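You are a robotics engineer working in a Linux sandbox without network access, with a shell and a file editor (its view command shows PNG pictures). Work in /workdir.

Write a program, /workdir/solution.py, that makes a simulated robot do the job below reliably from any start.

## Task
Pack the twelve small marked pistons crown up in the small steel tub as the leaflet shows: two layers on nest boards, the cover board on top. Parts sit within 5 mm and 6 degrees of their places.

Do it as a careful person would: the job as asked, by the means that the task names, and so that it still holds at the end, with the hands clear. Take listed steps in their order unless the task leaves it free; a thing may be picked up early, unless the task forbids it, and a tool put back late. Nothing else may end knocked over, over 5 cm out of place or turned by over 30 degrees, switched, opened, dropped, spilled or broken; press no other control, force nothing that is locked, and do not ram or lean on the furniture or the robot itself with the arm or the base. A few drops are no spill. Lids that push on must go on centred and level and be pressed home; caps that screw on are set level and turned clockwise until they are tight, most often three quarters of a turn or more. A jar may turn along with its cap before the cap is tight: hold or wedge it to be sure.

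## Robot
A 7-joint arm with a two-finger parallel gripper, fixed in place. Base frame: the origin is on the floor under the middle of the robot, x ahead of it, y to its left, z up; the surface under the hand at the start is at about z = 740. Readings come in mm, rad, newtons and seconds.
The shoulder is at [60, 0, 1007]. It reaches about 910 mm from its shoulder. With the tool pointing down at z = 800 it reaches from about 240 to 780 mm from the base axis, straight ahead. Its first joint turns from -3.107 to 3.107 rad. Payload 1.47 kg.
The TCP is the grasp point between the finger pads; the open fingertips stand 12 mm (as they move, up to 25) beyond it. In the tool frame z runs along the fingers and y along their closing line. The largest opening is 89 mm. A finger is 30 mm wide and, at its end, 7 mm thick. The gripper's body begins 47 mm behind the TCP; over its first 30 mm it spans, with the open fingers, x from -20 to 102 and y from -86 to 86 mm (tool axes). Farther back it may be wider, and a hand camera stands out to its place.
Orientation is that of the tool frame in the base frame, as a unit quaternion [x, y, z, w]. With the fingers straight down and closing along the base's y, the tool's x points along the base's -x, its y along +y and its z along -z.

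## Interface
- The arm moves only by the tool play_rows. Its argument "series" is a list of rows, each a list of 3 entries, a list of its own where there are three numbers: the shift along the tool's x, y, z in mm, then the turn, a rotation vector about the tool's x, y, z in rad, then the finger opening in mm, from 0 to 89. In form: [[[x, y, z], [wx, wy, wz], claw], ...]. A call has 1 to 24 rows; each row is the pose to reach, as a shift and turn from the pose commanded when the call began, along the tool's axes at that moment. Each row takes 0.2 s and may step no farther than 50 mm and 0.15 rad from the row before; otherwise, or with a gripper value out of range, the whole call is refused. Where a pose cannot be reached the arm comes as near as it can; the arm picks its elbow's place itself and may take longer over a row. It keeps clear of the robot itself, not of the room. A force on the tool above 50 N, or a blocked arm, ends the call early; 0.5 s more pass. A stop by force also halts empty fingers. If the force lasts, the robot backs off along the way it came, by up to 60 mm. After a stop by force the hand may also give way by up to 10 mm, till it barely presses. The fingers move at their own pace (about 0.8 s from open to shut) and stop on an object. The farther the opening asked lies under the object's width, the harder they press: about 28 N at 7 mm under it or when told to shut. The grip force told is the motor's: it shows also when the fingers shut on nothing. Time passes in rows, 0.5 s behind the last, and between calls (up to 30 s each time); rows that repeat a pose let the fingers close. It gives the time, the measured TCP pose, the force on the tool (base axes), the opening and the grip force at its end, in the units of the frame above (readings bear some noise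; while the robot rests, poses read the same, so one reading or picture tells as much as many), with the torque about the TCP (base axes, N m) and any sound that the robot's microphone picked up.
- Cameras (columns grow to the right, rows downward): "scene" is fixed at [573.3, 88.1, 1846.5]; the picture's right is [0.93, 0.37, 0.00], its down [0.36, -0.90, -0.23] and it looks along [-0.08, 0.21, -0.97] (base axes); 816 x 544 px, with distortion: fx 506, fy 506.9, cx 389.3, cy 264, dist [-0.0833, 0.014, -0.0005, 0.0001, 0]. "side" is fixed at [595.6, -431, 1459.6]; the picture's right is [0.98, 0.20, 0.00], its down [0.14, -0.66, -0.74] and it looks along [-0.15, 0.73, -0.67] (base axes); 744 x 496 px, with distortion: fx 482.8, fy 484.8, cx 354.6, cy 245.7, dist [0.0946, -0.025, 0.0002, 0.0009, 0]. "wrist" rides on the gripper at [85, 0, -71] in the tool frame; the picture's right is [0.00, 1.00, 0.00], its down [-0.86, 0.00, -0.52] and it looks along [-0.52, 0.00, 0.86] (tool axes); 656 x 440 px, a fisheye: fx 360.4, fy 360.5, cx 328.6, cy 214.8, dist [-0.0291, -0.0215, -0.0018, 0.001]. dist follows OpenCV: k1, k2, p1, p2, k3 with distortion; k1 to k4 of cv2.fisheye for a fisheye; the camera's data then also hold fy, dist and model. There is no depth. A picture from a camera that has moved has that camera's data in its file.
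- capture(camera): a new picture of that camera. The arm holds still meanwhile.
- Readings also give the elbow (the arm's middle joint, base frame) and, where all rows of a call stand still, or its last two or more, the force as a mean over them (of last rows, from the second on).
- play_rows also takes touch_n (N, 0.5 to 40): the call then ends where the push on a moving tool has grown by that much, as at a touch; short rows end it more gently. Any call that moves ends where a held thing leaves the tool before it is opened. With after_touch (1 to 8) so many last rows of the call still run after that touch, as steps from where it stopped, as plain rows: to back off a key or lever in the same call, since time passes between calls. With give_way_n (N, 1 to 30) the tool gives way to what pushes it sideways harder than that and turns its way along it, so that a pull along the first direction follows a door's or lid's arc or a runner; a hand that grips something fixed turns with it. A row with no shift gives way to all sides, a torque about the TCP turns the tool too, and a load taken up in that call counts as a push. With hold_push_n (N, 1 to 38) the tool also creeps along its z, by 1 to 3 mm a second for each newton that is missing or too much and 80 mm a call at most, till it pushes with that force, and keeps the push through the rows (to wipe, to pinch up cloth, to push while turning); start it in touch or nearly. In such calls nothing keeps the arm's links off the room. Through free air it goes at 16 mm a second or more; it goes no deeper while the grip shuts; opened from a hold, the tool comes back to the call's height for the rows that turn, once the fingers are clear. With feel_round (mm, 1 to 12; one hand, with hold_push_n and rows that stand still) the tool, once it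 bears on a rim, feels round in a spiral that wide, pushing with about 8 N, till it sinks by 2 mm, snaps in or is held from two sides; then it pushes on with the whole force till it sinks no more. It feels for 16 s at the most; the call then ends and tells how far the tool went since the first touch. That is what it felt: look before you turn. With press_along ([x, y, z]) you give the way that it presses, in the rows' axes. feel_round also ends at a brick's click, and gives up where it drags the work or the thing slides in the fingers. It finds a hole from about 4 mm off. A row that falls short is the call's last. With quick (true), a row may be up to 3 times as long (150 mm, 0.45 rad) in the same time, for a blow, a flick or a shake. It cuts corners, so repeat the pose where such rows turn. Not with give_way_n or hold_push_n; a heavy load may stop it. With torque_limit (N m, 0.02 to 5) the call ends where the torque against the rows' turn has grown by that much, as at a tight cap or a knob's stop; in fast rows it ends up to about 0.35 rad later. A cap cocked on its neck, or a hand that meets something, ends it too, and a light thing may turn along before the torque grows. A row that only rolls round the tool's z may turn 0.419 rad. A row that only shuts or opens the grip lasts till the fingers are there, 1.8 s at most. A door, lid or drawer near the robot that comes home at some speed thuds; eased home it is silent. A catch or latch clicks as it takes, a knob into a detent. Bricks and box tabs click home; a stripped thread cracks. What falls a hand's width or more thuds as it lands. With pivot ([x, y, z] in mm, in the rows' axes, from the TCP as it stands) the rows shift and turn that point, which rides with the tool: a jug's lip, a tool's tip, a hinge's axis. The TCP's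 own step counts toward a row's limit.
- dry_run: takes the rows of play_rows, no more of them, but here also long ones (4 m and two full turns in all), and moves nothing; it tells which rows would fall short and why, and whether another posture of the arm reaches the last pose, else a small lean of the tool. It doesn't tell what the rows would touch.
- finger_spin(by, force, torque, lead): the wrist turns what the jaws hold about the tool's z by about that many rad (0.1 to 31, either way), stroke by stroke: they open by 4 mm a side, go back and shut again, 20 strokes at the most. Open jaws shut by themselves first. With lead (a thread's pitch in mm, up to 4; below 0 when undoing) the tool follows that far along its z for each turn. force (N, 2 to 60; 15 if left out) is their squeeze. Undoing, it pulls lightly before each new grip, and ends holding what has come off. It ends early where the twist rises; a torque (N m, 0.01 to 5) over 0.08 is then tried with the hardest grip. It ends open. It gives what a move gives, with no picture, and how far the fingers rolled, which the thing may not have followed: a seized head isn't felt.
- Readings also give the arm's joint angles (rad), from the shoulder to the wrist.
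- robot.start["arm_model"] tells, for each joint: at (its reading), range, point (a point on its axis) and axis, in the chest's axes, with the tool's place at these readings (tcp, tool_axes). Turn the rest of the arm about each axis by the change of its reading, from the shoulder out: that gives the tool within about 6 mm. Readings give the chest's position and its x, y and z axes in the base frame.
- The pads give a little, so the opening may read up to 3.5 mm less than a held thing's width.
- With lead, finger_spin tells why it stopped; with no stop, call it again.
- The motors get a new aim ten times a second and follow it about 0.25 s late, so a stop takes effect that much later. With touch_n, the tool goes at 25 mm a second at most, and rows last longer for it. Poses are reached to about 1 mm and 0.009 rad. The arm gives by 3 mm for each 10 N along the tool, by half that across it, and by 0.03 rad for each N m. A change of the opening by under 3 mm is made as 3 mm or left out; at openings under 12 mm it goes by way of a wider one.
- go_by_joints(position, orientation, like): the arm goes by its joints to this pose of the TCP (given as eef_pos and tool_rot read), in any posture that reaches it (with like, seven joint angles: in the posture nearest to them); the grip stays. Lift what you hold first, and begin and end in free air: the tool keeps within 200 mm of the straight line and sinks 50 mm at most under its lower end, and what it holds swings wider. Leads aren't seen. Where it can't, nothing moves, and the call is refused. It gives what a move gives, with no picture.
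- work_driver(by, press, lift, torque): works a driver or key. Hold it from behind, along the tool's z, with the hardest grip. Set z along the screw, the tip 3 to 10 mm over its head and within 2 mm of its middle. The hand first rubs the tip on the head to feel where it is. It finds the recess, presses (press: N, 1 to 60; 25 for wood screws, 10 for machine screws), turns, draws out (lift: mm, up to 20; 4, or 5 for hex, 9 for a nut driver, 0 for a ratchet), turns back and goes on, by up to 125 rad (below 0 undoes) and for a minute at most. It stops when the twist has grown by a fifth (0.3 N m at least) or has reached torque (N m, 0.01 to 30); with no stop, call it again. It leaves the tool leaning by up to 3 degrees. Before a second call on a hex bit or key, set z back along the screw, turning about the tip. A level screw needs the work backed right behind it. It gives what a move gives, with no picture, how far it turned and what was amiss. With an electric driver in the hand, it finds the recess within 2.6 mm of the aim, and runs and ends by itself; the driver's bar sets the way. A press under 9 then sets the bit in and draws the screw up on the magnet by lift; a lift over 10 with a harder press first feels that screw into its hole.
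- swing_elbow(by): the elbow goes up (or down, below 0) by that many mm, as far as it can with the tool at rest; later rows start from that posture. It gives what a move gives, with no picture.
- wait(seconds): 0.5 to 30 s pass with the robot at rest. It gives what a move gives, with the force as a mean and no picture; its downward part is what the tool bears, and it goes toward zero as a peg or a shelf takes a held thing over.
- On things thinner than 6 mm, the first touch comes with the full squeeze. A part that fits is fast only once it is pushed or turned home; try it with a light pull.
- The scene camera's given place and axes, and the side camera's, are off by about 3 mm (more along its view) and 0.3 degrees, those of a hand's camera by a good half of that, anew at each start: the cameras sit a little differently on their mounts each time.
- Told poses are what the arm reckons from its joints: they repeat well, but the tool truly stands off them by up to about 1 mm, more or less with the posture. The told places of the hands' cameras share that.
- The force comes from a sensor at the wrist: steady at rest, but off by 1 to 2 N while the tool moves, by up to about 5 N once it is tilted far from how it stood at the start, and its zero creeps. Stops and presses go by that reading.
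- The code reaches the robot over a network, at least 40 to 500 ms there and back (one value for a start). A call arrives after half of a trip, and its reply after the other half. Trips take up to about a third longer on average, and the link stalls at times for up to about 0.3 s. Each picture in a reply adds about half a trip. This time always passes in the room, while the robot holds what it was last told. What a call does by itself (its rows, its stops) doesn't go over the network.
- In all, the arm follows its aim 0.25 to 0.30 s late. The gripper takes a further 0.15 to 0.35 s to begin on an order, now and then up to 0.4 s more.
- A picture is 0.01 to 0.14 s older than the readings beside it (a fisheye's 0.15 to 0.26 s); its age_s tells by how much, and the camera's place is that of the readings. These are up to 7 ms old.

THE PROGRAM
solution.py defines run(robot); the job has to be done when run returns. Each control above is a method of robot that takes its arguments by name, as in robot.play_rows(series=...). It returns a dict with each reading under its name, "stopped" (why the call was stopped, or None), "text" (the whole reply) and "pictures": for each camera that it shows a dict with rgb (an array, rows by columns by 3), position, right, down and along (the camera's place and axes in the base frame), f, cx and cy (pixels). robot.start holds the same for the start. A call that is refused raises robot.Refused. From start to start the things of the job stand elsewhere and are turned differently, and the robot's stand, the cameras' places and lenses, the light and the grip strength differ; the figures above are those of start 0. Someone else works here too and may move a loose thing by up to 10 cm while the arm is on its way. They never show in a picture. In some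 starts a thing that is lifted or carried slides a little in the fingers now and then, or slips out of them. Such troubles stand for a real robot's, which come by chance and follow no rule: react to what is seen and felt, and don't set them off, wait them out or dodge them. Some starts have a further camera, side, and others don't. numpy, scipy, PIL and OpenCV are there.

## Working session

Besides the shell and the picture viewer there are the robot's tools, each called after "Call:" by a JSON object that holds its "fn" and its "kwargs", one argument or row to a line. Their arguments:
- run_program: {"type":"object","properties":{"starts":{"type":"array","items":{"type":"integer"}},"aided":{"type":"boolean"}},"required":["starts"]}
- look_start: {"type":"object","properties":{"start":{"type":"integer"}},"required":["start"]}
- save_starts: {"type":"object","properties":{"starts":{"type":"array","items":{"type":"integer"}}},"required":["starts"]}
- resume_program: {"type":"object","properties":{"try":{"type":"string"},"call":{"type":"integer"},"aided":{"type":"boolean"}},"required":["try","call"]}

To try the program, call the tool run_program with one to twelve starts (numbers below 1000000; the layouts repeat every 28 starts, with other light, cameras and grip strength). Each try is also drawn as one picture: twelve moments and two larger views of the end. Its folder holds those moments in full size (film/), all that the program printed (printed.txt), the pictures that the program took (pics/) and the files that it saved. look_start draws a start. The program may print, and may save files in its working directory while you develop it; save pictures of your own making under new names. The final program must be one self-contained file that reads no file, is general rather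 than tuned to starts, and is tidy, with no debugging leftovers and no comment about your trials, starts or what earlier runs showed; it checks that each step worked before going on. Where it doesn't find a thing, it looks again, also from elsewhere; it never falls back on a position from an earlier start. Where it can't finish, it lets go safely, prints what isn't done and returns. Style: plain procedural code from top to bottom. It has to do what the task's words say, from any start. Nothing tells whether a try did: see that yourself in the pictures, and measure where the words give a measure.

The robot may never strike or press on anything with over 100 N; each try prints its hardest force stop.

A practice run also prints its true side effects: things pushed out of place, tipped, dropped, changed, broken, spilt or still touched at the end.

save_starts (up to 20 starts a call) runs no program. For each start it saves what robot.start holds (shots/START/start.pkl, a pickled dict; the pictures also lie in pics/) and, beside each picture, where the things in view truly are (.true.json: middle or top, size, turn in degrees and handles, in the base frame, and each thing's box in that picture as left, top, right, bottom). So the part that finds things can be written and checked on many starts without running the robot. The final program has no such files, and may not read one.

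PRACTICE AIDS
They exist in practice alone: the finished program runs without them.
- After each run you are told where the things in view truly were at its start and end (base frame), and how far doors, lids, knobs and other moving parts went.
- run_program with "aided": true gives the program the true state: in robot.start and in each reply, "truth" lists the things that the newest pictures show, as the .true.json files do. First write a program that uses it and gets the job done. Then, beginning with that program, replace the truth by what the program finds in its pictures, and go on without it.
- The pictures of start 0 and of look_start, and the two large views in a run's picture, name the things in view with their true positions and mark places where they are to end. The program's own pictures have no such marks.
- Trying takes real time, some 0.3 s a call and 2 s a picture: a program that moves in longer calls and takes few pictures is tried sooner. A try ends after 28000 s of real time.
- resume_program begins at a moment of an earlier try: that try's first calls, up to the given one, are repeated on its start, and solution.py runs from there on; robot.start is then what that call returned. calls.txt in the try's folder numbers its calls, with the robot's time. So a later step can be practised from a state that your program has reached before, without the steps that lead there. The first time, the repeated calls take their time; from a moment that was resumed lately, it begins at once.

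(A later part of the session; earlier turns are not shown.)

```bash
cd /workdir && cat dev/p1.py dev/p2.py
```

```text
"""Packs twelve pistons crown up in a steel tub: nest board, six pistons, nest board, six pistons, cover."""
import cv2
import numpy as np
from scipy.spatial.transform import Rotation

# Sizes in mm. The tub and the boards have u along their length, v across it and the label towards -v.
TABLE = 740.0
SHOULDER = np.array([60.0, 0.0, 1007.0])
SPAN = 641.0
DROP = 3.0
DRAW = 55.0
RELEASE = 57.0
PICK = 69.0
HOVER = 16.0
TURN_FROM = np.radians(-35.0)
MAP_HALF = 1000.0
MAP_STEP = 8.0
UP = np.array([0.0, 0.0, 1.0])
RIM = TABLE + 108.0
TUB_INSIDE = np.array([126.0, 86.0])
TUB_OUTSIDE = np.array([134.5, 94.5])
BOARD = np.array([123.5, 83.5])
THICKNESS = {'nest': 12.0, 'cover': 4.0}
TAB = np.array([15.0, 3.0, 24.0])
LABEL = np.array([66.0, -38.0])
POCKETS = np.array([[u, v] for u in (-81.0, 81.0, 0.0) for v in (40.5, -40.5)])
POCKET_RADIUS = 27.1
POCKET_DEPTH = 8.4
RADIUS = 26.0
HEIGHT = 46.0
BOWL_RADIUS = 13.7
GROOVES = (6.3, 11.3, 15.8)
BOARD_TOPS = TABLE + np.array([16.0, 65.6, 107.2])
CEILING = RIM + 30.0
CAMERA = np.array([85.0, 0.0, -71.0])

# Two rounds of places to look from, as angle from the table's middle, distance from the shoulder and roll of the hand.
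SURVEYS = [[(0.3, 480, 1.3), (0.42, 600, 0), (0, 610, 0), (-0.42, 630, 0), (-0.3, 500, -1.3)],
           [(-0.6, 450, 0), (-0.3, 730, 0), (0, 430, 0), (0.35, 720, 0), (0.65, 430, 0)]]

# Outlines of the hand as (half width along x, corners in y and z), a finger's from the inner edge of its tip.
FINGER = [(15.0, [(0, -37), (0, 0), (6.5, 0), (6.5, -37)]),
          (8.5, [(6.5, -5), (14, -9), (14, -41), (6.5, -41)]),
          (16.0, [(0, -37), (12, -39), (14, -49), (-5, -70)]),
          (5.5, [(14, -40), (47, -73), (47, -82), (5, -82)])]
BODY = [(21.0, [(-52, -75), (-35, -50), (35, -50), (52, -75)]),
        (38.0, [(-52, -160), (-52, -78), (52, -78), (52, -160)]),
        (48.0, [(-48, -160), (-48, -295), (48, -295), (48, -160)])]
LENS = (18.0, [(-18, -60), (-18, -100), (18, -100), (18, -60)])

# Kinds of edge: the map that shows it, whether that rises outwards, and over how many mm along it to look.
EDGE_KINDS = {'rim': ('chroma', 1, 5.0), 'wood': ('warmth', -1, 2.5), 'hollow': ('light', 1, 1.0),
              'face': ('red', -1, 1.0), 'outline': ('chroma', 1, 1.0), 'groove': ('light', 1, 1.0)}
# How far a fit may shift (mm) and turn (rad) a pose along its own axes.
LEVEL = [9.0, 9.0, 1.0, 1e-6, 1e-6, 0.1]
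STANDING = [5.0, 5.0, 4.0, 1e-6, 1e-6, 1e-6]
ANYHOW = [9.0, 9.0, 9.0, 0.08, 0.08, 0.08]

arm = {}
world = {'stack': [], 'packed': {}, 'pistons': [], 'boards': []}


class Trouble(Exception):
    """A step did not work as planned."""


# ---------------------------------------------------------------- geometry

def wrap(angle):
    return (angle + np.pi) % (2 * np.pi) - np.pi


def unit(v):
    return v / (np.linalg.norm(v, axis=-1, keepdims=True) + 1e-12)


def turn(rotvec):
    return Rotation.from_rotvec(rotvec).as_matrix()


def frame(p, R):
    T = np.eye(4)
    T[:3, :3], T[:3, 3] = R, p
    return T


def flat(x, y, z, yaw=0.0):
    return frame([x, y, z], turn(yaw * UP))


def shifted(T, by):
    return frame(T[:3, 3] + by, T[:3, :3])


def carry(T, points):
    return np.asarray(points, float) @ T[:3, :3].T + T[:3, 3]


def inverse(T):
    return frame(-T[:3, :3].T @ T[:3, 3], T[:3, :3].T)


def yaw_of(T):
    return np.arctan2(T[1, 0], T[0, 0])


def apart(A, B):
    return np.linalg.norm(A[:2, 3] - B[:2, 3])


def distance(p):
    return np.linalg.norm(p[..., :2] - SHOULDER[:2], axis=-1)


def azimuth(p):
    return np.arctan2(p[1] - SHOULDER[1], p[0] - SHOULDER[0])


def polar(angle, radius, z):
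    return np.array([SHOULDER[0] + radius * np.cos(angle), SHOULDER[1] + radius * np.sin(angle), z])


def aim(heading, lean=0.0):
    """Tool axes with the camera towards the heading; a lean above zero tips the fingers that way."""
    c, s, cl, sl = np.cos(heading), np.sin(heading), np.cos(lean), np.sin(lean)
    return np.array([[c * cl, s, c * sl], [s * cl, -c, s * sl], [sl, 0.0, -cl]])


def heading_of(T):
    return np.arctan2(T[0, 1], -T[1, 1])


def lean_of(T):
    return np.arctan2(T[2, 0], -T[2, 2])


def fingertip(opening):
    """How far the fingertips stand beyond the TCP."""
    return np.sqrt(55.0 ** 2 - (opening / 2 - 9.0) ** 2) - 29.9


def prism(half_width, corners, spacing):
    corners = np.array(corners + corners[:1], float)
    outline = np.vstack([np.linspace(a, b, int(np.linalg.norm(b - a) / spacing) + 1, endpoint=False)
                         for a, b in zip(corners, corners[1:])])
    return np.vstack([np.insert(outline, 0, x, axis=1) for x in (-half_width, 0.0, half_width)])


def finger_parts(opening):
    return [(prism(*part, 4.0) + [0.0, opening / 2, fingertip(opening)]) * [1, side, 1]
            for part in FINGER for side in (1, -1)]


# ---------------------------------------------------------------- pictures

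def project(view, points):
    """Pixels of points in the base frame; points that the camera cannot see land outside the picture."""
    x, y, z = np.moveaxis((points - view['pose'][:3, 3]) @ view['pose'][:3, :3], -1, 0)
    k = view['dist']
    r = np.hypot(x, y) + 1e-9
    angle = np.arctan2(r, z)
    if view['model'] == 'fisheye':
        t = angle ** 2
        scale = np.where(angle < 1.15, angle * (1 + t * (k[0] + t * (k[1] + t * (k[2] + t * k[3])))), 9.0) / r
    else:
        t = np.tan(np.minimum(angle, 0.9))
        scale = np.where(angle < 0.9, t * (1 + t ** 2 * (k[0] + t ** 2 * k[1])), 9.0) / r
    return np.stack([view['cx'] + view['f'] * x * scale, view['cy'] + view['fy'] * y * scale], -1)


def sample(image, pixels):
    pixels = pixels.astype(np.float32)
    return cv2.remap(image, pixels[..., 0], pixels[..., 1], cv2.INTER_LINEAR)


def ramp(x, low, high):
    return np.clip((x - low) / (high - low), 0, 1).astype(np.float32)


def hide(view, points):
    """Marks the pixels that a convex thing covers as unusable."""
    pixels = project(view, points)
    pixels = pixels[np.abs(pixels).max(1) < 1500]
    if len(pixels) > 2:
        hull = cv2.convexHull(pixels.astype(np.int32))
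        cv2.fillConvexPoly(view['seen'], hull, 0)
        cv2.polylines(view['seen'], [hull], True, 0, 9)


def prepare(picture):
    """A picture with its camera's pose and maps of what is wood, green or grey in it."""
    view = {key: picture[key] for key in ('f', 'fy', 'cx', 'cy', 'dist', 'model')}
    axes = np.column_stack([picture['right'], picture['down'], picture['along']])
    view['pose'] = frame(picture['position'], Rotation.from_matrix(axes).as_matrix())
    view['rgb'] = np.asarray(picture['rgb'], np.float32)
    view['light'] = view['rgb'].mean(2)
    view['red'] = view['rgb'][..., 0].copy()
    view['warmth'] = view['red'] - view['rgb'][..., 2]
    view['chroma'] = np.ptp(cv2.GaussianBlur(view['rgb'], (0, 0), 0.6), axis=2)
    red, green, blue = np.moveaxis(np.log(cv2.GaussianBlur(view['rgb'], (0, 0), 1.0) + 3), 2, 0)
    view['wood'] = ramp(red - blue, 0.33, 0.5)
    view['green'] = ramp(green - (red + blue) / 2, 0.11, 0.19) * ramp(green - red, 0.05, 0.15)
    view['colour'] = np.maximum(view['wood'], view['green'])
    rows, columns = np.indices(view['light'].shape)
    view['seen'] = (np.hypot(columns - view['cx'], rows - view['cy']) < 0.96 * view['f']).astype(np.float32)
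    return view


def prepare_wrist(picture, opening):
    view = prepare(picture)
    view['tool'] = view['pose'] @ inverse(arm['camera'])
    view['pose'] = view['pose'] @ arm['mount']
    for part in finger_parts(opening) + [prism(*BODY[0], 8.0)]:
        hide(view, carry(view['tool'], part))
    return view


def grid(T, half, step):
    """Points of a plane patch round the origin of T, as rows along v and columns along u."""
    u, v = np.meshgrid(*(np.arange(-round(h / step), round(h / step) + 1) * step for h in half))
    return carry(T, np.stack([u, v, np.zeros_like(u)], -1))
# ---------------------------------------------------------------- finding things

def patch(view, T, half, step, *keys):
    pixels = project(view, grid(T, half, step))
    return [sample(view[key], pixels) for key in keys]


def mosaic(views, T, half, step, key):
    """The most that any of the views sees of one colour on a plane patch, and where any of them sees at all."""
    patches = np.array([patch(view, T, half, step, key, 'seen') for view in views])
    return (patches[:, 0] * patches[:, 1]).max(0), patches[:, 1].max(0)


def blend(views, T, half, step, key):
    """Like a mosaic, but each place is taken mostly from the views that look at it most steeply."""
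    points = grid(T, half, step)
    patches = np.array([patch(view, T, half, step, key, 'seen') for view in views])
    weights = patches[:, 1] * [unit(view['pose'][:3, 3] - points)[..., 2] ** 12 for view in views]
    return (patches[:, 0] * weights).sum(0) / (weights.sum(0) + 1e-12), patches[:, 1].max(0)


def box_corners(T, half, low, high):
    return carry(T, [[a * half[0], b * half[1], z] for a in (-1, 1) for b in (-1, 1) for z in (low, high)])


def copy_of(view):
    return dict(view, seen=view['seen'].copy())


def without_tub(view):
    view = copy_of(view)
    hide(view, box_corners(world['tub'], TUB_OUTSIDE, TABLE - RIM, 0.0))
    return view


def best_rectangle(inner, outer, T, step, half, band):
    """Pose and score of the rectangle that has most of one map along its inside and of the other round it."""
    reach = np.hypot(*half) + 20
    points = grid(np.eye(4), (reach, reach), step)
    best = (T, -1.0)
    for yaw in np.radians(np.arange(0, 180, 4)):
        edge = (np.abs(carry(flat(0, 0, 0, -yaw), points)[..., :2]) - half).max(-1)
        inside, outside = ((edge < -1) & (edge > -band)), ((edge > 1) & (edge < 12))
        score = (cv2.filter2D(inner, -1, inside / inside.sum(), borderType=cv2.BORDER_CONSTANT)
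                 * cv2.filter2D(outer, -1, outside / outside.sum(), borderType=cv2.BORDER_CONSTANT))
        row, column = np.unravel_index(score.argmax(), score.shape)
        if score[row, column] > best[1]:
            offset = (np.array([column, row]) - np.array(score.shape[::-1]) // 2) * step
            best = (T @ flat(*offset, 0, yaw), score[row, column])
    return best


def detect_tub(views, near, half):
    T = flat(near[0], near[1], RIM)
    colour, seen = mosaic(views, T, (half, half), 4.0, 'colour')
    return best_rectangle(seen - colour, colour + 0.5 * (1 - seen), T, 4.0, TUB_OUTSIDE, 9)


def detect_boards(views, near, half):
    """Loose boards on the table, each with its kind and the pose of its top."""
    T = flat(near[0], near[1], TABLE + 8)
    wood, seen = blend(views, T, (half, half), 4.0, 'wood')
    points = grid(T, (half, half), 4.0)
    boards = []
    for _ in range(3):
        pose, score = best_rectangle(wood + 0.5 * (1 - seen), 1 - wood, T, 4.0, BOARD, 30)
        if score < 0.6:
            break
        wood[(np.abs(carry(inverse(pose), points)[..., :2]) < BOARD + 4).all(-1)] = 0
        boards.append(identify_board(views, pose))
    return boards


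def identify_board(views, pose):
    """Tells the cover from a nest board by its label, and turns the pose so that the label lies right."""
    blank = []
    for side in (1, -1):
        wood, seen = mosaic(views, pose @ flat(*(side * LABEL), 0), (26, 16), 2.0, 'wood')
        blank.append((seen - wood).sum() / max(seen.sum(), 0.3 * seen.size))
    kind = 'cover' if max(blank) > 0.75 else 'nest'
    yaw = yaw_of(pose) + (np.pi if kind == 'cover' and blank[1] > blank[0] else 0.0)
    return {'kind': kind, 'pose': flat(*pose[:2, 3], TABLE + THICKNESS[kind], yaw)}


def label_contrast(views, tub):
    """How much whiter the middle of each long outer wall is than the rest of it; None where no view shows it."""
    found = []
    for side in (-1, 1):
        wall = tub @ frame([0, side * (TUB_INSIDE[1] + 2), -54], turn([np.pi / 2, 0, 0]))
        values = []
        for view in views:
            ray = unit(carry(inverse(tub), view['pose'][:3, 3]) - [0, side * TUB_OUTSIDE[1], -54])
            light, seen = patch(view, wall, (100, 36), 2.0, 'light', 'seen')
            if side * ray[1] > 0.22 and seen[:, 30:-30].mean() > 0.9:
                values.append(np.percentile(light[:, 30:-30], 85) / np.median(light[seen > 0.5]))
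        found.append(max(values, default=None))
    return found


def end_score(view, T, half):
    """For each place on a plane patch, how well a grey disc of a piston's size with a clear edge fits there."""
    step = 1.5
    rgb, colour, seen = patch(view, T, half, step, 'rgb', 'colour', 'seen')
    red = np.log(cv2.GaussianBlur(rgb[..., 0], (0, 0), 0.8) + 10)
    blue = np.log(cv2.GaussianBlur(rgb[..., 2], (0, 0), 0.8) + 10)
    bright = np.where(colour > 0.5, np.minimum(red, blue), (red + blue) / 2).astype(np.float32)
    gx, gy = cv2.Sobel(bright, -1, 1, 0) / 8, cv2.Sobel(bright, -1, 0, 1) / 8
    weight = seen / np.sqrt(gx ** 2 + gy ** 2 + 0.03 ** 2)
    x, y = np.moveaxis(grid(np.eye(4), (30, 30), step)[..., :2], -1, 0)
    r = np.hypot(x, y) + 1e-6
    ring, disc = np.exp(-((r - RADIUS + 0.3) / 1.1) ** 2), r < RADIUS - 2
    edge = -(cv2.filter2D(gx * weight, -1, ring * x / r) + cv2.filter2D(gy * weight, -1, ring * y / r)) / ring.sum()
    return edge * ramp(cv2.filter2D((1 - colour) * seen, -1, disc / disc.sum()), 0.75, 0.95)


def end_kind(view, T):
    """A crown is an even grey ring round its bowl; the open end shows a dark hollow with bright bosses."""
    points = np.array([circle(radius, HEIGHT / 2, 48)[:, :3] for radius in (17.5, 19.0, 20.5)])
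    low, high = np.percentile(sample(view['light'], project(view, carry(T, points))), [10, 90])
    return 'up' if low > 0.52 * high else 'down'


def detect_standing(view, T, half):
    """Standing pistons whose middles lie near a plane patch."""
    score = end_score(view, shifted(T, HEIGHT / 2 * UP), half)
    points = grid(T, half, 1.5)
    pistons = []
    while score.max() > 0.5:
        point = points[np.unravel_index(score.argmax(), score.shape)]
        score[np.linalg.norm(points - point, axis=-1) < 40] = 0
        kind = end_kind(view, flat(*point))
        pose, share = refine([view], flat(*point), END_OUTLINES[kind], STANDING, (3, 2, 2))
        if share > 0.7 and map_value('beyond', point[None])[0] < 25:
            pistons.append({'kind': kind, 'pose': pose, 'steepness': unit(eye(view, pose))[2]})
    return pistons


def hide_piston(view, T):
    hide(view, carry(T, np.vstack([circle(RADIUS, end * HEIGHT / 2, 24)[:, :3] for end in (1, -1)])))


def stray_rays(view, T, half, step):
    """Rays through a plane patch, weighted 1 where something unknown covers table or board and -1 where nothing does."""
    points, lens, rest = grid(T, half, step), view['pose'][:3, 3], copy_of(view)

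    def level(z):
        return lens + (points - lens) * (z - lens[2]) / (T[2, 3] - lens[2])

    for thing in world['boards'] + world['pistons'] + list(world['packed'].values()):
        if thing['kind'] == 'cover':
            hide(rest, box_corners(thing['pose'] @ flat(*LABEL, 0), (40, 30), 0, 0))
        elif thing['kind'] != 'nest':
            hide_piston(rest, thing['pose'])
    bare = patch(without_tub(rest), T, half, step, 'seen')[0] * (map_value('within', level(TABLE)) > 10)
    for board in world['stack'][-1:]:
        inside = [(np.abs(carry(inverse(board['pose']), level(z))[..., :2]) < BOARD - 3).all(-1)
                  for z in (RIM, board['pose'][2, 3])]
        bare = np.maximum(bare, patch(rest, T, half, step, 'seen')[0] * inside[0] * inside[1])
    colour, seen = patch(view, T, half, step, 'colour', 'seen')
    return points, unit(points - lens), bare * ramp(colour, 0.5, 0.1) - seen * ramp(colour, 0.5, 0.9)


def rays_meet(points, rays, middles, axes):
    """For each of the supposed pistons and each ray, whether the ray meets the piston."""
    slope, height = axes @ rays.T + 1e-6, axes @ points.T - (axes * middles).sum(1, keepdims=True)
    ahead = (points * rays).sum(1) - middles @ rays.T
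    square = (points ** 2).sum(1) - 2 * middles @ points.T + (middles ** 2).sum(1, keepdims=True)
    centre, span = -height / slope, HEIGHT / 2 / np.abs(slope)
    t = np.clip((height * slope - ahead) / (1.0001 - slope ** 2), centre - span, centre + span)
    return square + t * (2 * ahead + t) - (height + t * slope) ** 2 < RADIUS ** 2


def resting_height(axis):
    """How high a piston's middle is above its lowest point."""
    return HEIGHT / 2 * np.abs(axis[..., 2]) + RADIUS * np.hypot(axis[..., 0], axis[..., 1])


def fit_fallen(views, near):
    """The pose of a piston, however it lies, that best explains the grey round a point, and how well it does."""
    found = [stray_rays(view, flat(*near), (54, 54), 3.0) for view in views]
    points, rays, weights = (np.concatenate([f[k][f[2] != 0] for f in found]).astype(np.float32) for k in range(3))
    chance = np.random.default_rng(0)
    middles, axes = np.zeros((1, 3)), UP[None]
    for spread in 12.0 * 0.78 ** np.arange(13):
        parents = np.arange(500) % len(middles)
        middles = np.vstack([middles, middles[parents] + chance.normal(0, spread, (500, 3))])
        axes = np.vstack([axes, unit(axes[parents] + chance.normal(0, spread ** 1.5 / 16, (500, 3)))])
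        middles[:, 2] = np.maximum(middles[:, 2], TABLE + resting_height(axes) - near[2])
        met = rays_meet(points - np.float32(near), rays, np.float32(middles), np.float32(axes))
        best = np.argsort(0.3 * middles[:, 2] - met @ weights)[:int(4 + 5 * spread)]
        middles, axes, met = middles[best], axes[best], met[best[0]]
    x, y, z = axes[0] * np.sign(axes[0, 2] + 1e-9)
    pose = flat(*near + middles[0], np.arctan2(y, x)) @ frame(np.zeros(3), turn([0, np.arccos(min(z, 1.0)), 0]))
    return pose, weights[met].sum() / max(weights.clip(0).sum(), 150)


def detect_fallen(views, T, half, count):
    """Adds up to so many pistons that are not yet known and lie near a plane patch."""
    r = np.linalg.norm(grid(np.eye(4), (52, 52), 4.0), axis=-1)
    disc, ring = r < 21, (r > 40) & (r < 52)
    stray = np.float32(sum(stray_rays(view, T, half, 4.0)[2] for view in views))
    score = cv2.filter2D(stray, -1, disc / disc.sum()) - 2 * cv2.filter2D(stray.clip(0), -1, ring / ring.sum())
    points, wished = grid(T, half, 4.0), len(world['pistons']) + count
    for _ in range(count + 3):
        if score.max() < 0.4 or len(world['pistons']) >= wished:
            break
        point = points[np.unravel_index(score.argmax(), score.shape)]
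        score[np.linalg.norm(points - point, axis=-1) < 45] = 0
        pose, quality = fit_fallen(sorted(views, key=lambda v: np.linalg.norm(v['pose'][:3, 3] - point))[:5], point)
        dbg('fallen?', np.round(point), np.round(pose[:3, 3]), np.round(pose[:3, 2], 2), round(float(quality), 2))
        if quality > 0.7:
            world['pistons'].append({'kind': 'fallen', 'pose': pose})


def map_table(views):
    """Stores for every place how far it lies within the table, and how far beyond it as seen from the robot."""
    T, half = flat(*SHOULDER[:2], TABLE), (MAP_HALF, MAP_HALF)
    table = (mosaic(views, T, half, MAP_STEP, 'green')[0] + mosaic(views, T, half, MAP_STEP, 'wood')[0]) > 0.5
    table = cv2.morphologyEx(table.astype(np.uint8), cv2.MORPH_OPEN, np.ones((3, 3), np.uint8))
    corners = (box_corners(world['tub'], TUB_OUTSIDE + 10, 0, 0)[:, :2] - SHOULDER[:2] + MAP_HALF) / MAP_STEP
    cv2.fillConvexPoly(table, cv2.convexHull(corners.astype(np.int32)), 1)
    outline = max(cv2.findContours(table, cv2.RETR_EXTERNAL, cv2.CHAIN_APPROX_NONE)[0], key=cv2.contourArea)
    table = cv2.fillPoly(np.zeros_like(table), [outline], 1)
    table = cv2.morphologyEx(table, cv2.MORPH_CLOSE, cv2.getStructuringElement(cv2.MORPH_ELLIPSE, (25, 25)))
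    world['within'] = cv2.distanceTransform(table, cv2.DIST_L2, 5) * MAP_STEP
    for cell in outline[:, 0]:
        cv2.line(table, (len(table) // 2,) * 2, cell.tolist(), 1, 3)
    world['beyond'] = cv2.distanceTransform(1 - table, cv2.DIST_L2, 5) * MAP_STEP
```

```bash
cd /workdir && cat dev/p3.py dev/p4.py
```

```text
# ---------------------------------------------------------------- measuring things by their edges

def circle(radius, z, count, centre=(0.0, 0.0)):
    """An outline: rows of point, tangent and outward direction."""
    a = np.linspace(0, 2 * np.pi, count, endpoint=False)
    out = np.stack([np.cos(a), np.sin(a), np.zeros(count)], -1)
    return np.hstack([out * radius + [*centre, z], np.cross(UP, out), out])


def straight(a, b, out, spacing):
    points = np.linspace(a, b, int(np.linalg.norm(b - a) / spacing))
    return np.hstack([points, np.tile([*unit(b - a), *out], (len(points), 1))])


def rectangle(half, z):
    sides = []
    for out in np.array([[1.0, 0, 0], [0, 1.0, 0], [-1.0, 0, 0], [0, -1.0, 0]]):
        middle, along = out * [*half, 0] + z * UP, np.cross(UP, out) * [*(half - 7), 0]
        sides.append(straight(middle - along, middle + along, out, 8.0))
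    return np.vstack(sides)


def eye(view, T):
    return carry(inverse(T), view['pose'][:3, 3])


def facing(view, T, line):
    """For each point of an outline, the cosine between its outward direction and the way to the camera."""
    return (line[:, 6:] * unit(eye(view, T) - line[:, :3])).sum(1)


def find_edges(view, T, line, kind, span):
    """Looks across an outline for its edge. Gives the model points, their pixels as found and the normals."""
    key, sign, spread = EDGE_KINDS[kind]
    pixels, ahead, outside = (project(view, carry(T, line[:, :3] + by)) for by in (0, line[:, 3:6], line[:, 6:]))
    tangent = ahead - pixels
    normal = unit(tangent[:, ::-1] * [-1, 1])
    normal *= np.where((normal * (outside - pixels)).sum(1, keepdims=True) < 0, -1, 1)
    steps = np.arange(-2 * span - 6, 2 * span + 7) / 2
    across = pixels[:, None] + steps[:, None] * normal[:, None]
    strips = np.array([sample(view[key], across + k * tangent[:, None]) for k in np.linspace(-spread, spread, 7)])
    profile = strips.max(0) if key == 'chroma' else strips.mean(0)
    kernel = np.arange(-5, 6) / 2
    kernel = (kernel ** 2 - 1 if kind == 'groove' else kernel) * np.exp(-kernel ** 2 / 2)
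    kernel = sign * (kernel - kernel.mean()) / np.abs(kernel).sum()
    response, steps = cv2.filter2D(profile, -1, kernel[None])[:, 5:-5], steps[5:-5]
    best = (response * (1 - 0.5 * (steps / (span + 1)) ** 2)).argmax(1).clip(1, len(steps) - 2)
    before, peak, after = (response[np.arange(len(line)), best + k] for k in (-1, 0, 1))
    offset = steps[best] + np.clip((before - after) / np.minimum(before - 2 * peak + after, -1e-6) / 4, -0.5, 0.5)
    visible = sample(view['seen'], pixels[:, None])[:, 0] > 0.9
    level = sample(view['light'], across).mean(1)
    good = visible & (peak > 0.4 + 0.012 * level) & (np.abs(offset) < span)
    return line[good, :3], (pixels + offset[:, None] * normal)[good], normal[good], visible.sum()


def gather(view, T, outlines, span):
    found = [find_edges(view, T, line, kind, span) for line, kind in outlines(view, T) if len(line)]
    found.append((np.zeros((0, 3)), np.zeros((0, 2)), np.zeros((0, 2)), 0))
    return [np.vstack([f[k] for f in found]) for k in range(3)] + [sum(f[3] for f in found)]


def misfit(view, T, edges):
    return ((project(view, carry(T, edges[0])) - edges[1]) * edges[2]).sum(1)


def nudge(T, change):
    """The pose shifted and turned along its own axes."""
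    return T @ frame(change[:3], turn(change[3:]))


def solve(misses, sigma, width, so_far):
    """The change that best explains the misses (in pixels); outliers are dropped and sigma holds each part back."""
    sigma = np.asarray(sigma, float)
    first = misses(np.zeros(len(sigma)))
    slope = np.column_stack([(misses(row * 1e-4) - first) / 1e-4 for row in np.diag(sigma)])
    x = np.zeros(len(sigma))
    for scale in width * np.array([4.0, 2.0, 1.5, 1.0, 1.0, 1.0]):
        weight = np.clip(1 - ((first + slope @ x) / scale) ** 2, 0, 1) ** 2
        x = -np.linalg.solve(slope.T @ (slope * weight[:, None]) + np.eye(len(x)),
                             slope.T @ (weight * first) + so_far / sigma)
    return x * sigma, first + slope @ x


def refine(views, T, outlines, sigma, spans=(7, 4, 2, 2)):
    """Fits a pose to the edges in the views. Also gives the share of the visible outline that agrees with it."""
    total, share = np.zeros(6), 0.0
    for span in spans:
        edges = [gather(view, T, outlines, span) for view in views]
        if sum(len(e[0]) for e in edges) < 12:
            return T, 0.0
        change, left = solve(lambda c: np.hstack([misfit(v, nudge(T, c), e) for v, e in zip(views, edges)]),
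                             sigma, 0.75 * span, total)
        T, total = nudge(T, change), total + change
        share = (np.abs(left) < 1.2).sum() / sum(e[3] for e in edges)
    return T, share


def tub_outlines(view, T):
    line = rectangle(TUB_OUTSIDE, -3.0)
    return [(line[facing(view, T, line) < 0.03], 'rim')]


def cover_outlines(view, T):
    line = rectangle(BOARD, 0.0)
    return [(line[facing(view, T, line) < 0.1], 'wood')]


def pocket_outlines(pockets):
    return lambda view, T: [(circle(POCKET_RADIUS, 0.0, 40, centre), 'hollow') for centre in pockets]


def nest_outlines(view, T):
    return cover_outlines(view, T) + pocket_outlines(POCKETS)(view, T)


def silhouette(view, T):
    """The outline of a piston against what lies behind it. Its frame sits in its middle, z towards the crown."""
    x, y, z = eye(view, T)
    lines = []
    for end in (1, -1):
        line = circle(RADIUS, end * (HEIGHT / 2 - 0.5), 72)
        line = line[facing(view, T, line) * (end * z - HEIGHT / 2) < 0]
        line[:, 8] = end
        lines.append(line)
    if np.hypot(x, y) > RADIUS + 5:
        for a in np.arctan2(y, x) + np.array([1, -1]) * np.arccos(RADIUS / np.hypot(x, y)):
            out = np.array([np.cos(a), np.sin(a), 0.0])
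            lines.append(straight(RADIUS * out - 20 * UP, RADIUS * out + 20 * UP, out, 3.0))
    return [(np.vstack(lines), 'outline')]


def crown_outlines(view, T):
    return [(circle(BOWL_RADIUS, HEIGHT / 2, 32), 'hollow'), (circle(RADIUS - 0.4, HEIGHT / 2, 60), 'face')]


def skirt_outlines(view, T):
    return [(circle(RADIUS + 0.1, HEIGHT / 2, 60), 'face')]


def upright_outlines(view, T):
    grooves = np.vstack([circle(RADIUS, HEIGHT / 2 - depth, 72) for depth in GROOVES])
    return crown_outlines(view, T) + silhouette(view, T) + [(grooves[facing(view, T, grooves) > 0.25], 'groove')]


END_OUTLINES = {'up': crown_outlines, 'down': skirt_outlines}
BOARD_OUTLINES = {'nest': nest_outlines, 'cover': cover_outlines}


def fit_mount(views, cover):
    """Finds how the wrist camera really sits from views of the cover that differ only by a roll of the wrist."""
    total = np.zeros(12)
    sigma = [3.0, 3.0, 4.0, 0.005, 0.005, 0.005, 20.0, 20.0, 0.1, 0.003, 0.003, 0.1]
    for span in (10, 6, 3, 2, 2):
        def posed(view, change):
            return dict(view, pose=nudge(view['pose'], (total + change)[:6]))

        edges = [gather(posed(view, 0), nudge(cover, total[6:]), cover_outlines, span) for view in views]
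        change, left = solve(lambda c: np.hstack([misfit(posed(v, c), nudge(cover, (total + c)[6:]), e)
                                                  for v, e in zip(views, edges)]), sigma, 0.75 * span, total)
        total += change
    return nudge(np.eye(4), total[:6]), (np.abs(left) < 1.0).sum() / max(sum(e[3] for e in edges), 100)
# ---------------------------------------------------------------- where the hand can be

def hand_points(opening):
    parts = finger_parts(opening) + [prism(*part, 8.0) for part in BODY]
    lens = prism(*LENS, 9.0)
    return np.vstack(parts + [lens + [CAMERA[0], 0, 0], lens * [1, 0.7, 1] + [CAMERA[0] - 36, 0, -15]])


def posture(T):
    """With the elbow up: how far the wrist is from the shoulder, how much it is bent and how far it is rolled."""
    along = T[:3, 2]
    flange = T[:3, 3] - 247.0 * along
    forearm = unit(flange - SHOULDER)
    for _ in range(3):
        away = unit(forearm - (forearm @ along) * along)
        line = flange - 76.0 * away - SHOULDER
        span, line = np.linalg.norm(line), unit(line)
        droop = np.arccos(np.clip((351.0 ** 2 + span ** 2 - 297.7 ** 2) / (702.0 * span), -1, 1)) + 0.22
        forearm = np.cos(droop) * line + np.sin(droop) * unit(line[2] * line - UP)
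    return span, np.arccos(forearm @ along), np.arctan2(T[:3, 1] @ away, T[:3, 0] @ away)


def twist(T):
    """The heading of the hand against the way from the shoulder; half a turn lies beyond the last joint's range."""
    return wrap(heading_of(T) - azimuth(T[:3, 3]))


def within_reach(T):
    span, bend, roll = posture(T)
    return 250 < span < SPAN and bend > 0.2 and abs(roll) < 2.65 and abs(twist(T)) < 2.7


def eased(T):
    """The pose, leaned outwards as far as the arm's length demands."""
    axis = unit(np.cross(T[:3, 3] - SHOULDER, UP))
    for _ in range(4):
        T = frame(T[:3, 3], turn(axis * np.clip((posture(T)[0] - SPAN) / 230, 0, 0.15)) @ T[:3, :3])
    return T


def blocks(skip=None, tub=None):
    """The table, the tub's four walls and all else, as rows of x, y, yaw, half length, half width, rounding and top."""
    rows = [[0, 0, 0, 3000, 3000, 0, TABLE]]

    def add(T, half, rounding, top):
        rows.append([T[0, 3], T[1, 3], yaw_of(T), *half, rounding, top])

    middle, wall = (TUB_OUTSIDE + TUB_INSIDE) / 2, (TUB_OUTSIDE - TUB_INSIDE) / 2
    tub = world['tub'] if tub is None else tub
    for side in (1, -1):
        add(tub @ flat(side * middle[0], 0, 0), (wall[0], TUB_OUTSIDE[1]), 0, RIM)
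        add(tub @ flat(0, side * middle[1], 0), (TUB_OUTSIDE[0], wall[1]), 0, RIM)
    for thing in world['boards'] + world['stack'][-1:] + world['pistons'] + list(world['packed'].values()):
        T = thing['pose']
        if thing is skip:
            continue
        if thing['kind'] in THICKNESS:
            add(T, BOARD, 0, box_corners(T, BOARD, 0, 0)[:, 2].max())
            add(T, TAB[:2], 0, T[2, 3] + TAB[2])
        elif thing['kind'] == 'fallen':
            length = HEIGHT / 2 * np.hypot(T[0, 2], T[1, 2]) + RADIUS * T[2, 2]
            add(flat(*T[:3, 3], np.arctan2(T[1, 2], T[0, 2])), (length - 8, RADIUS - 8), 8, T[2, 3] + resting_height(T[:3, 2]))
        else:
            add(T, (0, 0), RADIUS, T[2, 3] + HEIGHT / 2)
    return np.array(rows)


def map_value(key, points):
    cells = (points[..., :2] - SHOULDER[:2] + MAP_HALF) / MAP_STEP
    return sample(world[key], cells.clip(0, 2 * MAP_HALF / MAP_STEP).reshape(len(cells), -1, 2)).reshape(cells.shape[:-1])


def gaps(points, obstacles):
    """How far each point is beside each obstacle, and how far above it."""
    x, y, yaw, half_u, half_v, rounding, top = obstacles.T
    dx, dy = points[:, :1] - x, points[:, 1:2] - y
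    u = np.abs(dx * np.cos(yaw) + dy * np.sin(yaw)) - half_u
    v = np.abs(dy * np.cos(yaw) - dx * np.sin(yaw)) - half_v
    return np.hypot(u.clip(0), v.clip(0)) + np.minimum(np.maximum(u, v), 0) - rounding, points[:, 2:] - top


def clearance(points, obstacles):
    """The least gap between the points and the obstacles. Off the table there is only room higher up."""
    room = (25 + 0.4 * (points[:, 2] - TABLE) - map_value('beyond', points)).min()
    return np.maximum(*gaps(points[points[:, 2] < obstacles[:, 6].max() + 20], obstacles)).min(initial=room)


def best_tool(places, grip, opening, obstacles, wish=0.0):
    """Of the places for a thing held with this grip, the one with most room and a twist near the wish: cost and pose."""
    hand, best = hand_points(opening), (np.inf, None)
    for place in places:
        T = place @ inverse(grip)
        if within_reach(shifted(T, 10 * UP)):
            gap = clearance(carry(T, hand), obstacles)
            cost = 6.0 / min(gap, 15.0) + 0.1 * abs(twist(T) - wish) if gap > 2.5 else np.inf
            if cost < best[0]:
                best = (cost, T)
    return best


def any_yaw(T, step=15):
    return [flat(*T[:3, 3], yaw) for yaw in yaw_of(T) + np.radians(np.arange(0, 360, step))]


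def grip_of(lean, middle):
    """The pose in the tool's frame of a level thing whose origin lies at this x and z between the pads."""
    return frame([middle[0], 0.0, middle[1]], aim(0.0, lean).T)


def piston_grips():
    """Ways to hold a standing piston by its upper end, the best first, each with a cost."""
    grips = []
    for lean in np.radians([0, 5, 10, 16, 24, 32, 40, -5, -10, -16]):
        for depth in (20.0, 16.0, 12.0):
            for shift in (0.0, 7.0, -7.0):
                middle = (shift - (HEIGHT - depth) / 2 * np.sin(lean),
                          fingertip(2 * RADIUS) + (HEIGHT / 2 - depth) * np.cos(lean))
                if abs(shift) + depth * abs(np.sin(lean)) / 2 < 11:
                    grips.append((2 * abs(lean) + 0.015 * (20 - depth) ** 2 + 0.05 * abs(shift), grip_of(lean, middle)))
    return sorted(grips, key=lambda grip: grip[0])


def middle_grip(lean):
    """The grip with the pads over a piston's middle, which holds it standing or lying."""
    return grip_of(lean, (0.0, fingertip(2 * RADIUS) - 9.0))


def board_grips():
    """Ways to hold a board by the faces or the ends of its tab, each with a cost and the width between the pads."""
    grips = []
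    for lean in np.radians([0, 8, 16, 24, 32, 40, -8, -16]):
        depth = (fingertip(6.0) * np.cos(lean) + 15 * abs(np.sin(lean)) - 10.0) / np.cos(lean)
        for quarter in range(4):
            grip = grip_of(lean, (0.0, depth)) @ flat(0, 0, -13.0, quarter * np.pi / 2)
            grips.append((1.5 * abs(lean) + 1.5 * (quarter % 2), grip, 2 * TAB[1 - quarter % 2]))
    return grips


def board_place(kind):
    return shifted(world['tub'], (BOARD_TOPS[len(world['stack'])] - RIM) * UP)


def piston_place(pocket):
    return world['stack'][-1]['pose'] @ flat(*POCKETS[pocket], HEIGHT / 2 - POCKET_DEPTH)


def plan_board(board):
    """The best grip with which the hand can both take the board and lay it in the tub, and its width."""
    place = board_place(board['kind'])
    places = [place] if board['kind'] == 'cover' else [place, place @ flat(0, 0, 0, np.pi)]
    obstacles, options = blocks(board), []
    for cost, grip, width in board_grips():
        cost += best_tool([board['pose']], grip, width + 20, obstacles)[0]
        more, tool = best_tool(places, grip, width + 10, obstacles)
        options.append((cost + more, grip, width, tool))
    return min(options, key=lambda option: option[0])


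def plan_draw(board):
    """The tool's pose with a fingertip in a pocket of the board, and the way to draw it nearer without turning it."""
    middle, obstacles, options = board['pose'][:3, 3], blocks(board), []
    outline = carry(board['pose'], rectangle(BOARD, 0.0)[:, :3])
    for centre in POCKETS:
        hook = carry(board['pose'], [*centre, 0])
        way = unit(hook - middle)
        gain = way @ unit((SHOULDER - middle) * [1, 1, 0])
        crowding = max(-gaps(outline + DRAW * way, obstacles[1:])[0].min(), 0)
        for lean in np.radians([16, 24, 32, 40]) if gain > 0.5 else []:
            places = [flat(*hook - 5.5 * UP, azimuth(hook))]
            cost, tool = best_tool(places, grip_of(lean, (-15.0, fingertip(0.0))), 0.0, obstacles)
            options.append((cost + lean - 2 * gain + 0.05 * crowding, tool, (DRAW + 22) * way))
    return min(options, key=lambda option: option[0])[1:]


def in_tub(T):
    return (np.abs(carry(inverse(world['tub']), T[:3, 3])[:2]) < TUB_INSIDE).all()


def in_the_way(piston):
    """Whether a loose piston lies in the tub or on a nest board."""
    nests = [board['pose'] for board in world['boards'] if board['kind'] == 'nest']
    return in_tub(piston['pose']) or any((np.abs(carry(inverse(T), piston['pose'][:3, 3])[:2]) < BOARD).all() for T in nests)


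def pick_tool(piston, grip, wish=0.0):
    return best_tool(any_yaw(piston['pose']), grip, PICK, blocks(piston), wish)


def easiest_grip(piston):
    return next((grip for _, grip in piston_grips() if pick_tool(piston, grip)[0] < 1.2), None)


def plan_fallen(piston):
    """The best way to take a fallen piston, as a cost, the tool's pose and the opening. Shutting squares it up."""
    T, obstacles, best = piston['pose'], blocks(piston), (np.inf, None, None)
    for place in any_yaw(flat(*T[:3, 3], np.arctan2(T[1, 2], T[0, 2]))):
        along = abs(place[:3, 1] @ T[:3, 2])
        across = np.sqrt(max(1 - along ** 2, 0))
        for margin, higher in ((14, 0), (8, 0), (8, 14 if T[2, 2] > 0.9 else 5)):
            opening = HEIGHT * along + 2 * RADIUS * across + margin
            for lean in np.radians([0, 12, -12, 24, -24, 36]):
                cost = 4 * min(along, across + 0.2) + abs(lean) + 0.1 * (14 - margin) + 0.05 * higher
                if cost + 0.4 < best[0]:
                    more, tool = best_tool([shifted(place, higher * UP)], middle_grip(lean), opening, obstacles)
                    best = min(best, (cost + more, tool, opening), key=lambda option: option[0])
    return best


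def pocket_options(place, obstacles, slack):
    """The best grips for setting a piston in a pocket, as cost, grip and the tool's pose."""
    places, options = any_yaw(shifted(place, DROP * UP)), []
    for cost, grip in piston_grips():
        if not options or cost + 0.4 < options[0][0] + slack:
            more, tool = best_tool(places, grip, RELEASE, obstacles)
            options = sorted(options + [(cost + more, grip, tool)], key=lambda option: option[0])
    return [option for option in options if option[0] < options[0][0] + slack]


def plan_piston(pockets):
    """A pocket, an upright piston and a grip that suits both; far pistons go first."""
    pistons = sorted((p for p in world['pistons'] if p['kind'] == 'up'), key=lambda p: -distance(p['pose'][:3, 3]))
    for pocket in pockets if pistons else []:
        for _, grip, tool in pocket_options(piston_place(pocket), blocks(), 1.0):
            for piston in pistons:
                if pick_tool(piston, grip)[0] < 1.6:
                    return pocket, piston, grip, tool
    return None


def plan_pull():
    """How far the tub has to come nearer for the hand to reach well into all its corners."""
    tub, best = world['tub'], (np.inf, 0.0)
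    towards = unit((SHOULDER - tub[:3, 3]) * [1, 1, 0])
    foot = np.vstack([rectangle(TUB_INSIDE + 4, 0.0)[:, :3], box_corners(np.eye(4), TUB_INSIDE + 4, 0, 0)])
    for pull in (0.0, 15.0, 25.0, 35.0, 44.0):
        moved = shifted(tub, pull * towards)
        if pull and gaps(carry(moved, foot), blocks()[5:])[0].min() < 3:
            break
        places = [moved @ flat(u, v, BOARD_TOPS[0] + HEIGHT / 2 - POCKET_DEPTH - RIM) for u, v in POCKETS[:4]]
        worst = max(min([9.0] + [o[0] for o in pocket_options(p, blocks(tub=moved)[:5], 0.01)]) for p in places)
        best = min(best, (worst, pull))
        if worst < 2.4:
            break
    return best[1] * towards


def free_spots(piston):
    """Places on the table with room round them, those near the piston and well inside the table first."""
    spots = np.array([polar(world['ahead'] + a, r, TABLE + HEIGHT / 2)
                      for a in np.arange(-1.1, 1.1, 0.04) for r in range(400, 721, 20)])
    spots = spots[(map_value('within', spots) > 70) & (gaps(spots, blocks(piston)[1:])[0].min(1) > 55)]
    costs = np.linalg.norm(spots - piston['pose'][:3, 3], axis=1) - 1.5 * map_value('within', spots).clip(0, 130)
    return [spot for spot in spots[np.argsort(costs)] if not in_tub(flat(*spot))]


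def turning_spot(piston):
    """A free place, with a heading, where the hand has room to turn a piston over; None if there is none."""
    obstacles, hand = blocks(piston)[1:], hand_points(2 * RADIUS + 14)
    grips = [middle_grip(lean) for lean in TURN_FROM + np.array([0.0, 1.0, 0.33, 0.67]) * np.pi / 2]
    for spot in free_spots(piston):
        for heading in np.radians([90, -90, 65, -65, 115, -115, 45, -45]):
            place = flat(*spot, azimuth(spot) + heading)
            tools = [place @ inverse(grip) for grip in grips]
            if all(within_reach(shifted(T, 20 * UP)) and clearance(carry(T, hand), obstacles) > 12 for T in tools):
                return place
    return None


def plan_move():
    """A loose piston to move, its new place and whether it can be turned there; if not, moving it makes room."""
    pistons = [p for p in world['pistons'] if in_the_way(p)] or world['pistons']
    pistons = [p for p in pistons if p['kind'] == 'fallen' or easiest_grip(p) is not None]
    pistons.sort(key=lambda p: (p.get('tries', 0), p['kind'] == 'up', distance(p['pose'][:3, 3])))
    for piston in pistons:
        place = turning_spot(piston)
        if place is not None:
            return piston, place, True
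    for piston in pistons:
        spots = free_spots(piston)
        if spots:
            return piston, flat(*max(spots, key=distance)), False
    raise Trouble('no further piston is to be seen within reach')


def plan_low_carry(goal):
    """Poses that take the held piston low over free table towards the goal and away from the edges."""
    load, best = arm['load'], (np.inf, [])
    points = np.vstack([hand_points(arm['width'])[::2], carry(load['grip'], load['corners'])])
    obstacles, way = blocks(load['thing'])[1:], (goal - arm['tool'])[:3, 3] * [1, 1, 0]
    for lift in (HOVER, HOVER + HEIGHT + 2):
        start = shifted(arm['tool'], lift * UP)
        least = min(10.0, clearance(carry(start, points), obstacles) - 1)
        for bearing in (0.0, 0.35, -0.35, 0.7, -0.7, 1.05, -1.05):
            end = frame(start[:3, 3] + turn(bearing * UP) @ way, goal[:3, :3])
            for T in [start] + line_to(start, end, 0.3):
                if not within_reach(T) or clearance(carry(T, points), obstacles) < least:
                    break
                middle = (T @ load['grip'])[None, :3, 3]
                risk = (apart(T, goal) - 3 * min(map_value('within', middle)[0], 130)
                        - 3 * min(gaps(middle, obstacles[:4])[0].min(), 80))
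                risk = 3 * lift + (-2000 if stride(T, frame([*goal[:2, 3], T[2, 3]], goal[:3, :3])) < 0.01 else risk)
                best = min(best, (risk, [start, T]), key=lambda option: option[0])
    return best[1]
```

```bash
cd /workdir && cat dev/p5.py dev/p7.py
```

```text
# ---------------------------------------------------------------- moving and looking

def note(reply):
    arm['tool'] = frame(reply['eef_pos'], Rotation.from_quat(reply['tool_rot']).as_matrix())
    arm['width'], arm['joints'] = reply['gripper_width'], reply['joint angles']
    arm['time'] = reply['time']
    return reply


def between(A, B, t):
    """A pose on the straight way from A to B; the wrist rolls the way that stays within its range."""
    p = A[:3, 3] + t * (B[:3, 3] - A[:3, 3])
    first, last = (turn(-heading_of(T) * UP) @ T[:3, :3] for T in (A, B))
    heading = azimuth(p) + twist(A) + t * (twist(B) - twist(A))
    return frame(p, turn(heading * UP) @ first @ turn(t * Rotation.from_matrix(first.T @ last).as_rotvec()))


def stride(A, B):
    """The way from A to B, in rows at full speed."""
    return max(np.linalg.norm(B[:3, 3] - A[:3, 3]) / 45,
               Rotation.from_matrix(A[:3, :3].T @ B[:3, :3]).magnitude() / 0.135)


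def line_to(A, B, pace=1.0):
    count = int(max(stride(A, B), abs(twist(B) - twist(A)) / 0.135) / pace) + 1
    while True:
        poses = [between(A, B, k / count) for k in range(count + 1)]
        if max(stride(a, b) for a, b in zip(poses, poses[1:])) <= pace * 1.02:
            return poses[1:]
        count += 1


def play(robot, poses, **options):
    """Runs through the poses, with the opening last asked for. Gives the reply of the last call."""
    for first in range(0, len(poses), 24):
        steps = [inverse(arm['tool']) @ T for T in poses[first:first + 24]]
        series = [[T[:3, 3].tolist(), Rotation.from_matrix(T[:3, :3]).as_rotvec().tolist(), arm['opening']]
                  for T in steps]
        reply = note(robot.play_rows(series=series, **options))
        if reply['stopped'] or stride(arm['tool'], poses[first:first + 24][-1]) > 0.3:
            break
    return reply


def glide(robot, poses):
    """Moves through free air along the poses."""
    path = [arm['tool']]
    for T in poses:
        path += line_to(path[-1], T)
    stopped = play(robot, path[1:])['stopped']
    if stopped:
        raise Trouble(f'a move was stopped: {stopped}')
    check_hold()
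    if stride(arm['tool'], poses[-1]) > 0.3:
        raise Trouble('the arm fell short of a pose')


def go_elbow_up(robot, T):
    """Goes by the joints to a pose in free air, in the posture that all plans count on."""
    note(robot.go_by_joints(position=T[:3, 3].tolist(), orientation=Rotation.from_matrix(T[:3, :3]).as_quat().tolist(),
                            like=[azimuth(T[:3, 3]), 0.0, 0.0, 1.3, 0.0, 1.0, 0.0]))


def go_home(robot):
    go_elbow_up(robot, frame(polar(world['ahead'], 560, 1140), aim(world['ahead'], np.radians(31))))


def raised(T):
    """The pose, eased and lifted so far that the hand and its load pass over all things on the table."""
    points = hand_points(arm['width'])[::3]
    if arm['load']:
        points = np.vstack([points, carry(arm['load']['grip'], arm['load']['corners'])])
    for _ in range(3):
        T = eased(shifted(T, max(CEILING - carry(T, points)[:, 2].min(), 0) * UP))
    return T


def plumb(T, low, high):
    """Poses straight above T, from one height over it to another."""
    return [eased(shifted(T, h * UP)) for h in np.linspace(low, high, int(abs(high - low) / 30) + 2)]


def travel(robot, goal):
    """Goes straight up, then across to the goal or, if that lies low, to a place above it."""
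    start, rise = arm['tool'], raised(arm['tool'])[2, 3] - arm['tool'][2, 3]
    poses = plumb(start, 0, rise)[1:] + plumb(start, rise, rise)[:1] if rise > 3 else [start]
    goal = raised(goal)
    glide(robot, poses + [raised(T) for T in line_to(poses[-1], goal, 0.9)] + [goal])


def come_down(robot, goal, height):
    """Goes over the goal and down to that height above it."""
    top = raised(goal)[2, 3] - goal[2, 3]
    glide(robot, [raised(T) for T in line_to(arm['tool'], raised(goal), 0.9)]
          + plumb(goal, top, top)[:1] + plumb(goal, top, min(height, top)))


def feel_down(robot, goal, step, force):
    """Goes on to the goal in short steps and stops at a touch. Tells how far above the goal the hand ends."""
    start = arm['tool']
    count = int(np.linalg.norm(goal[:3, 3] - start[:3, 3]) / step) + 1
    play(robot, [eased(between(start, goal, (k + 1) / count)) for k in range(count)], touch_n=force)
    check_hold()
    return arm['tool'][2, 3] - goal[2, 3]


def set_fingers(robot, opening):
    arm['opening'] = float(opening)
    play(robot, [arm['tool']])
    if opening > arm['width'] + 3:
        note(robot.wait(seconds=0.6))


def grasp(robot, thing, grip, width, doubt=0.0):
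    """Shuts the fingers on a thing of that width and makes it the hand's load."""
    set_fingers(robot, max(width - doubt - 12, 0))
    if arm['width'] > width + 2.5:
        note(robot.wait(seconds=0.6))
    if not width - doubt - 3.5 < arm['width'] < width + 2 * doubt + 2.5:
        raise Trouble(f'the fingers shut to {arm["width"]} mm instead of {width} mm')
    if thing['kind'] in THICKNESS:
        corners = box_corners(np.eye(4), BOARD, -THICKNESS[thing['kind']], 0)
    else:
        corners = np.vstack([circle(RADIUS + doubt, end * (HEIGHT + doubt) / 2, 12)[:, :3] for end in (1, -1)])
    arm['load'] = {'thing': thing, 'grip': grip, 'width': arm['width'], 'corners': corners, 'origin': arm['tool']}


def check_hold():
    if arm['load'] and arm['width'] < arm['load']['width'] - 3:
        raise Trouble('the load has left the fingers')


def release(robot, margin):
    width, arm['load'] = arm['load']['width'], None
    set_fingers(robot, width + margin)


def look(robot):
    return prepare_wrist(robot.capture(camera='wrist')['pictures']['wrist'], arm['width'])


def look_down(robot, point, height, back=0.0, roll=0.0):
    """A picture straight down from that height, taken from over a point or so far nearer to the robot."""
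    R = aim(azimuth(point) + roll, np.radians(31))
    goal = frame(polar(azimuth(point), np.clip(distance(point) - back, 400, 815), height) - R @ CAMERA, R)
    travel(robot, goal)
    if roll == 0 and height > 1120 and max(abs(wrap(arm['joints'][0] - azimuth(point))), abs(arm['joints'][2])) > 0.3:
        go_elbow_up(robot, goal)
    return look(robot)


def viewing(T, point):
    """The pose, raised and shifted so that the camera sees the point ahead of the fingers and their load."""
    for _ in range(3):
        T = raised(T)
        lens, ray = carry(T, CAMERA), T[:3, :3] @ [-np.sin(0.2), 0, np.cos(0.2)]
        T = shifted(T, point - lens - ray * (point[2] - lens[2]) / ray[2])
    return T
def dbg(*a, **k):
    with open('log.txt', 'a') as f:
        print(*a, **k, file=f)


STATE = None
DROPS = None


class Traced:
    def __init__(self, robot):
        self.robot, self.start, self.Refused, self.n = robot, robot.start, robot.Refused, 0
        self.rng = np.random.default_rng(int(abs(robot.start['eef_pos'][0]) * 10))
        self.drops = 0

    def __getattr__(self, name):
        def call(**k):
            import sys
            who = []
            f = sys._getframe(1)
            while f and f.f_code.co_name not in ('run', 'next_step'):
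                who.append(f.f_code.co_name)
                f = f.f_back
            who = [w for w in who[::-1] if w not in ('play', 'stepper')]
            before = arm.get('tool')
            drop = DROPS and name == 'play_rows' and arm.get('load') and DROPS(self, who, k)
            if drop:
                self.drops += 1
                rows = k['series'][:drop]
                k = dict(series=rows[:22] + [[rows[:22][-1][0], rows[:22][-1][1], min(arm['width'] + 6, 89)]])
            try:
                r = getattr(self.robot, name)(**k)
            except self.Refused as e:
                open('trace.txt', 'a').write(f'REFUSED {who} {e} {k.get("series", [0])[:1]}\n')
                raise
            self.n += 1
            line = f'{self.n} {name[:4]} {">".join(who)}'
            if 'eef_pos' in r:
                T = frame(r['eef_pos'], Rotation.from_quat(r['tool_rot']).as_matrix())
                line += f' t{r["time"]:.1f} {r["eef_pos"]} h{np.degrees(twist(T)):.0f} l{np.degrees(lean_of(T)):.0f} w{r["gripper_width"]} F{r["force"]} e{np.round(r["elbow"]).tolist()}'
                if name == 'play_rows':
                    row = k['series'][-1]
                    goal = before @ frame(row[0], turn(row[1]))
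                    line += f' n{len(k["series"])} miss{np.round((T - goal)[:3, 3], 1).tolist()}'
                extra = [x for x in r['text'].split('\n') if ':' not in x[:42] or x.startswith(('stopped', 'sound', 'heard', 'row'))]
                line += f' {extra}' if extra else ''
            if drop:
                dbg('\nDROP', who, drop, r['eef_pos'])
                r = dict(r, stopped='test drop', gripper_width=arm['width'] - 8)
            open('trace.txt', 'a').write(line + '\n')
            return r
        return call


_run, _next_step, _begin = run, next_step, begin


def next_step(robot):
    import pickle
    pickle.dump((world, arm), open(f'state_{robot.n}.pkl', 'wb'))
    return _next_step(robot)


def begin(robot):
    if STATE is None:
        return _begin(robot)
    import pickle, base64, zlib
    w, a = pickle.loads(zlib.decompress(base64.b64decode(STATE)))
    world.update(w)
    arm.update(a)
    note(robot.start)


def run(robot):
    _run(Traced(robot))
```

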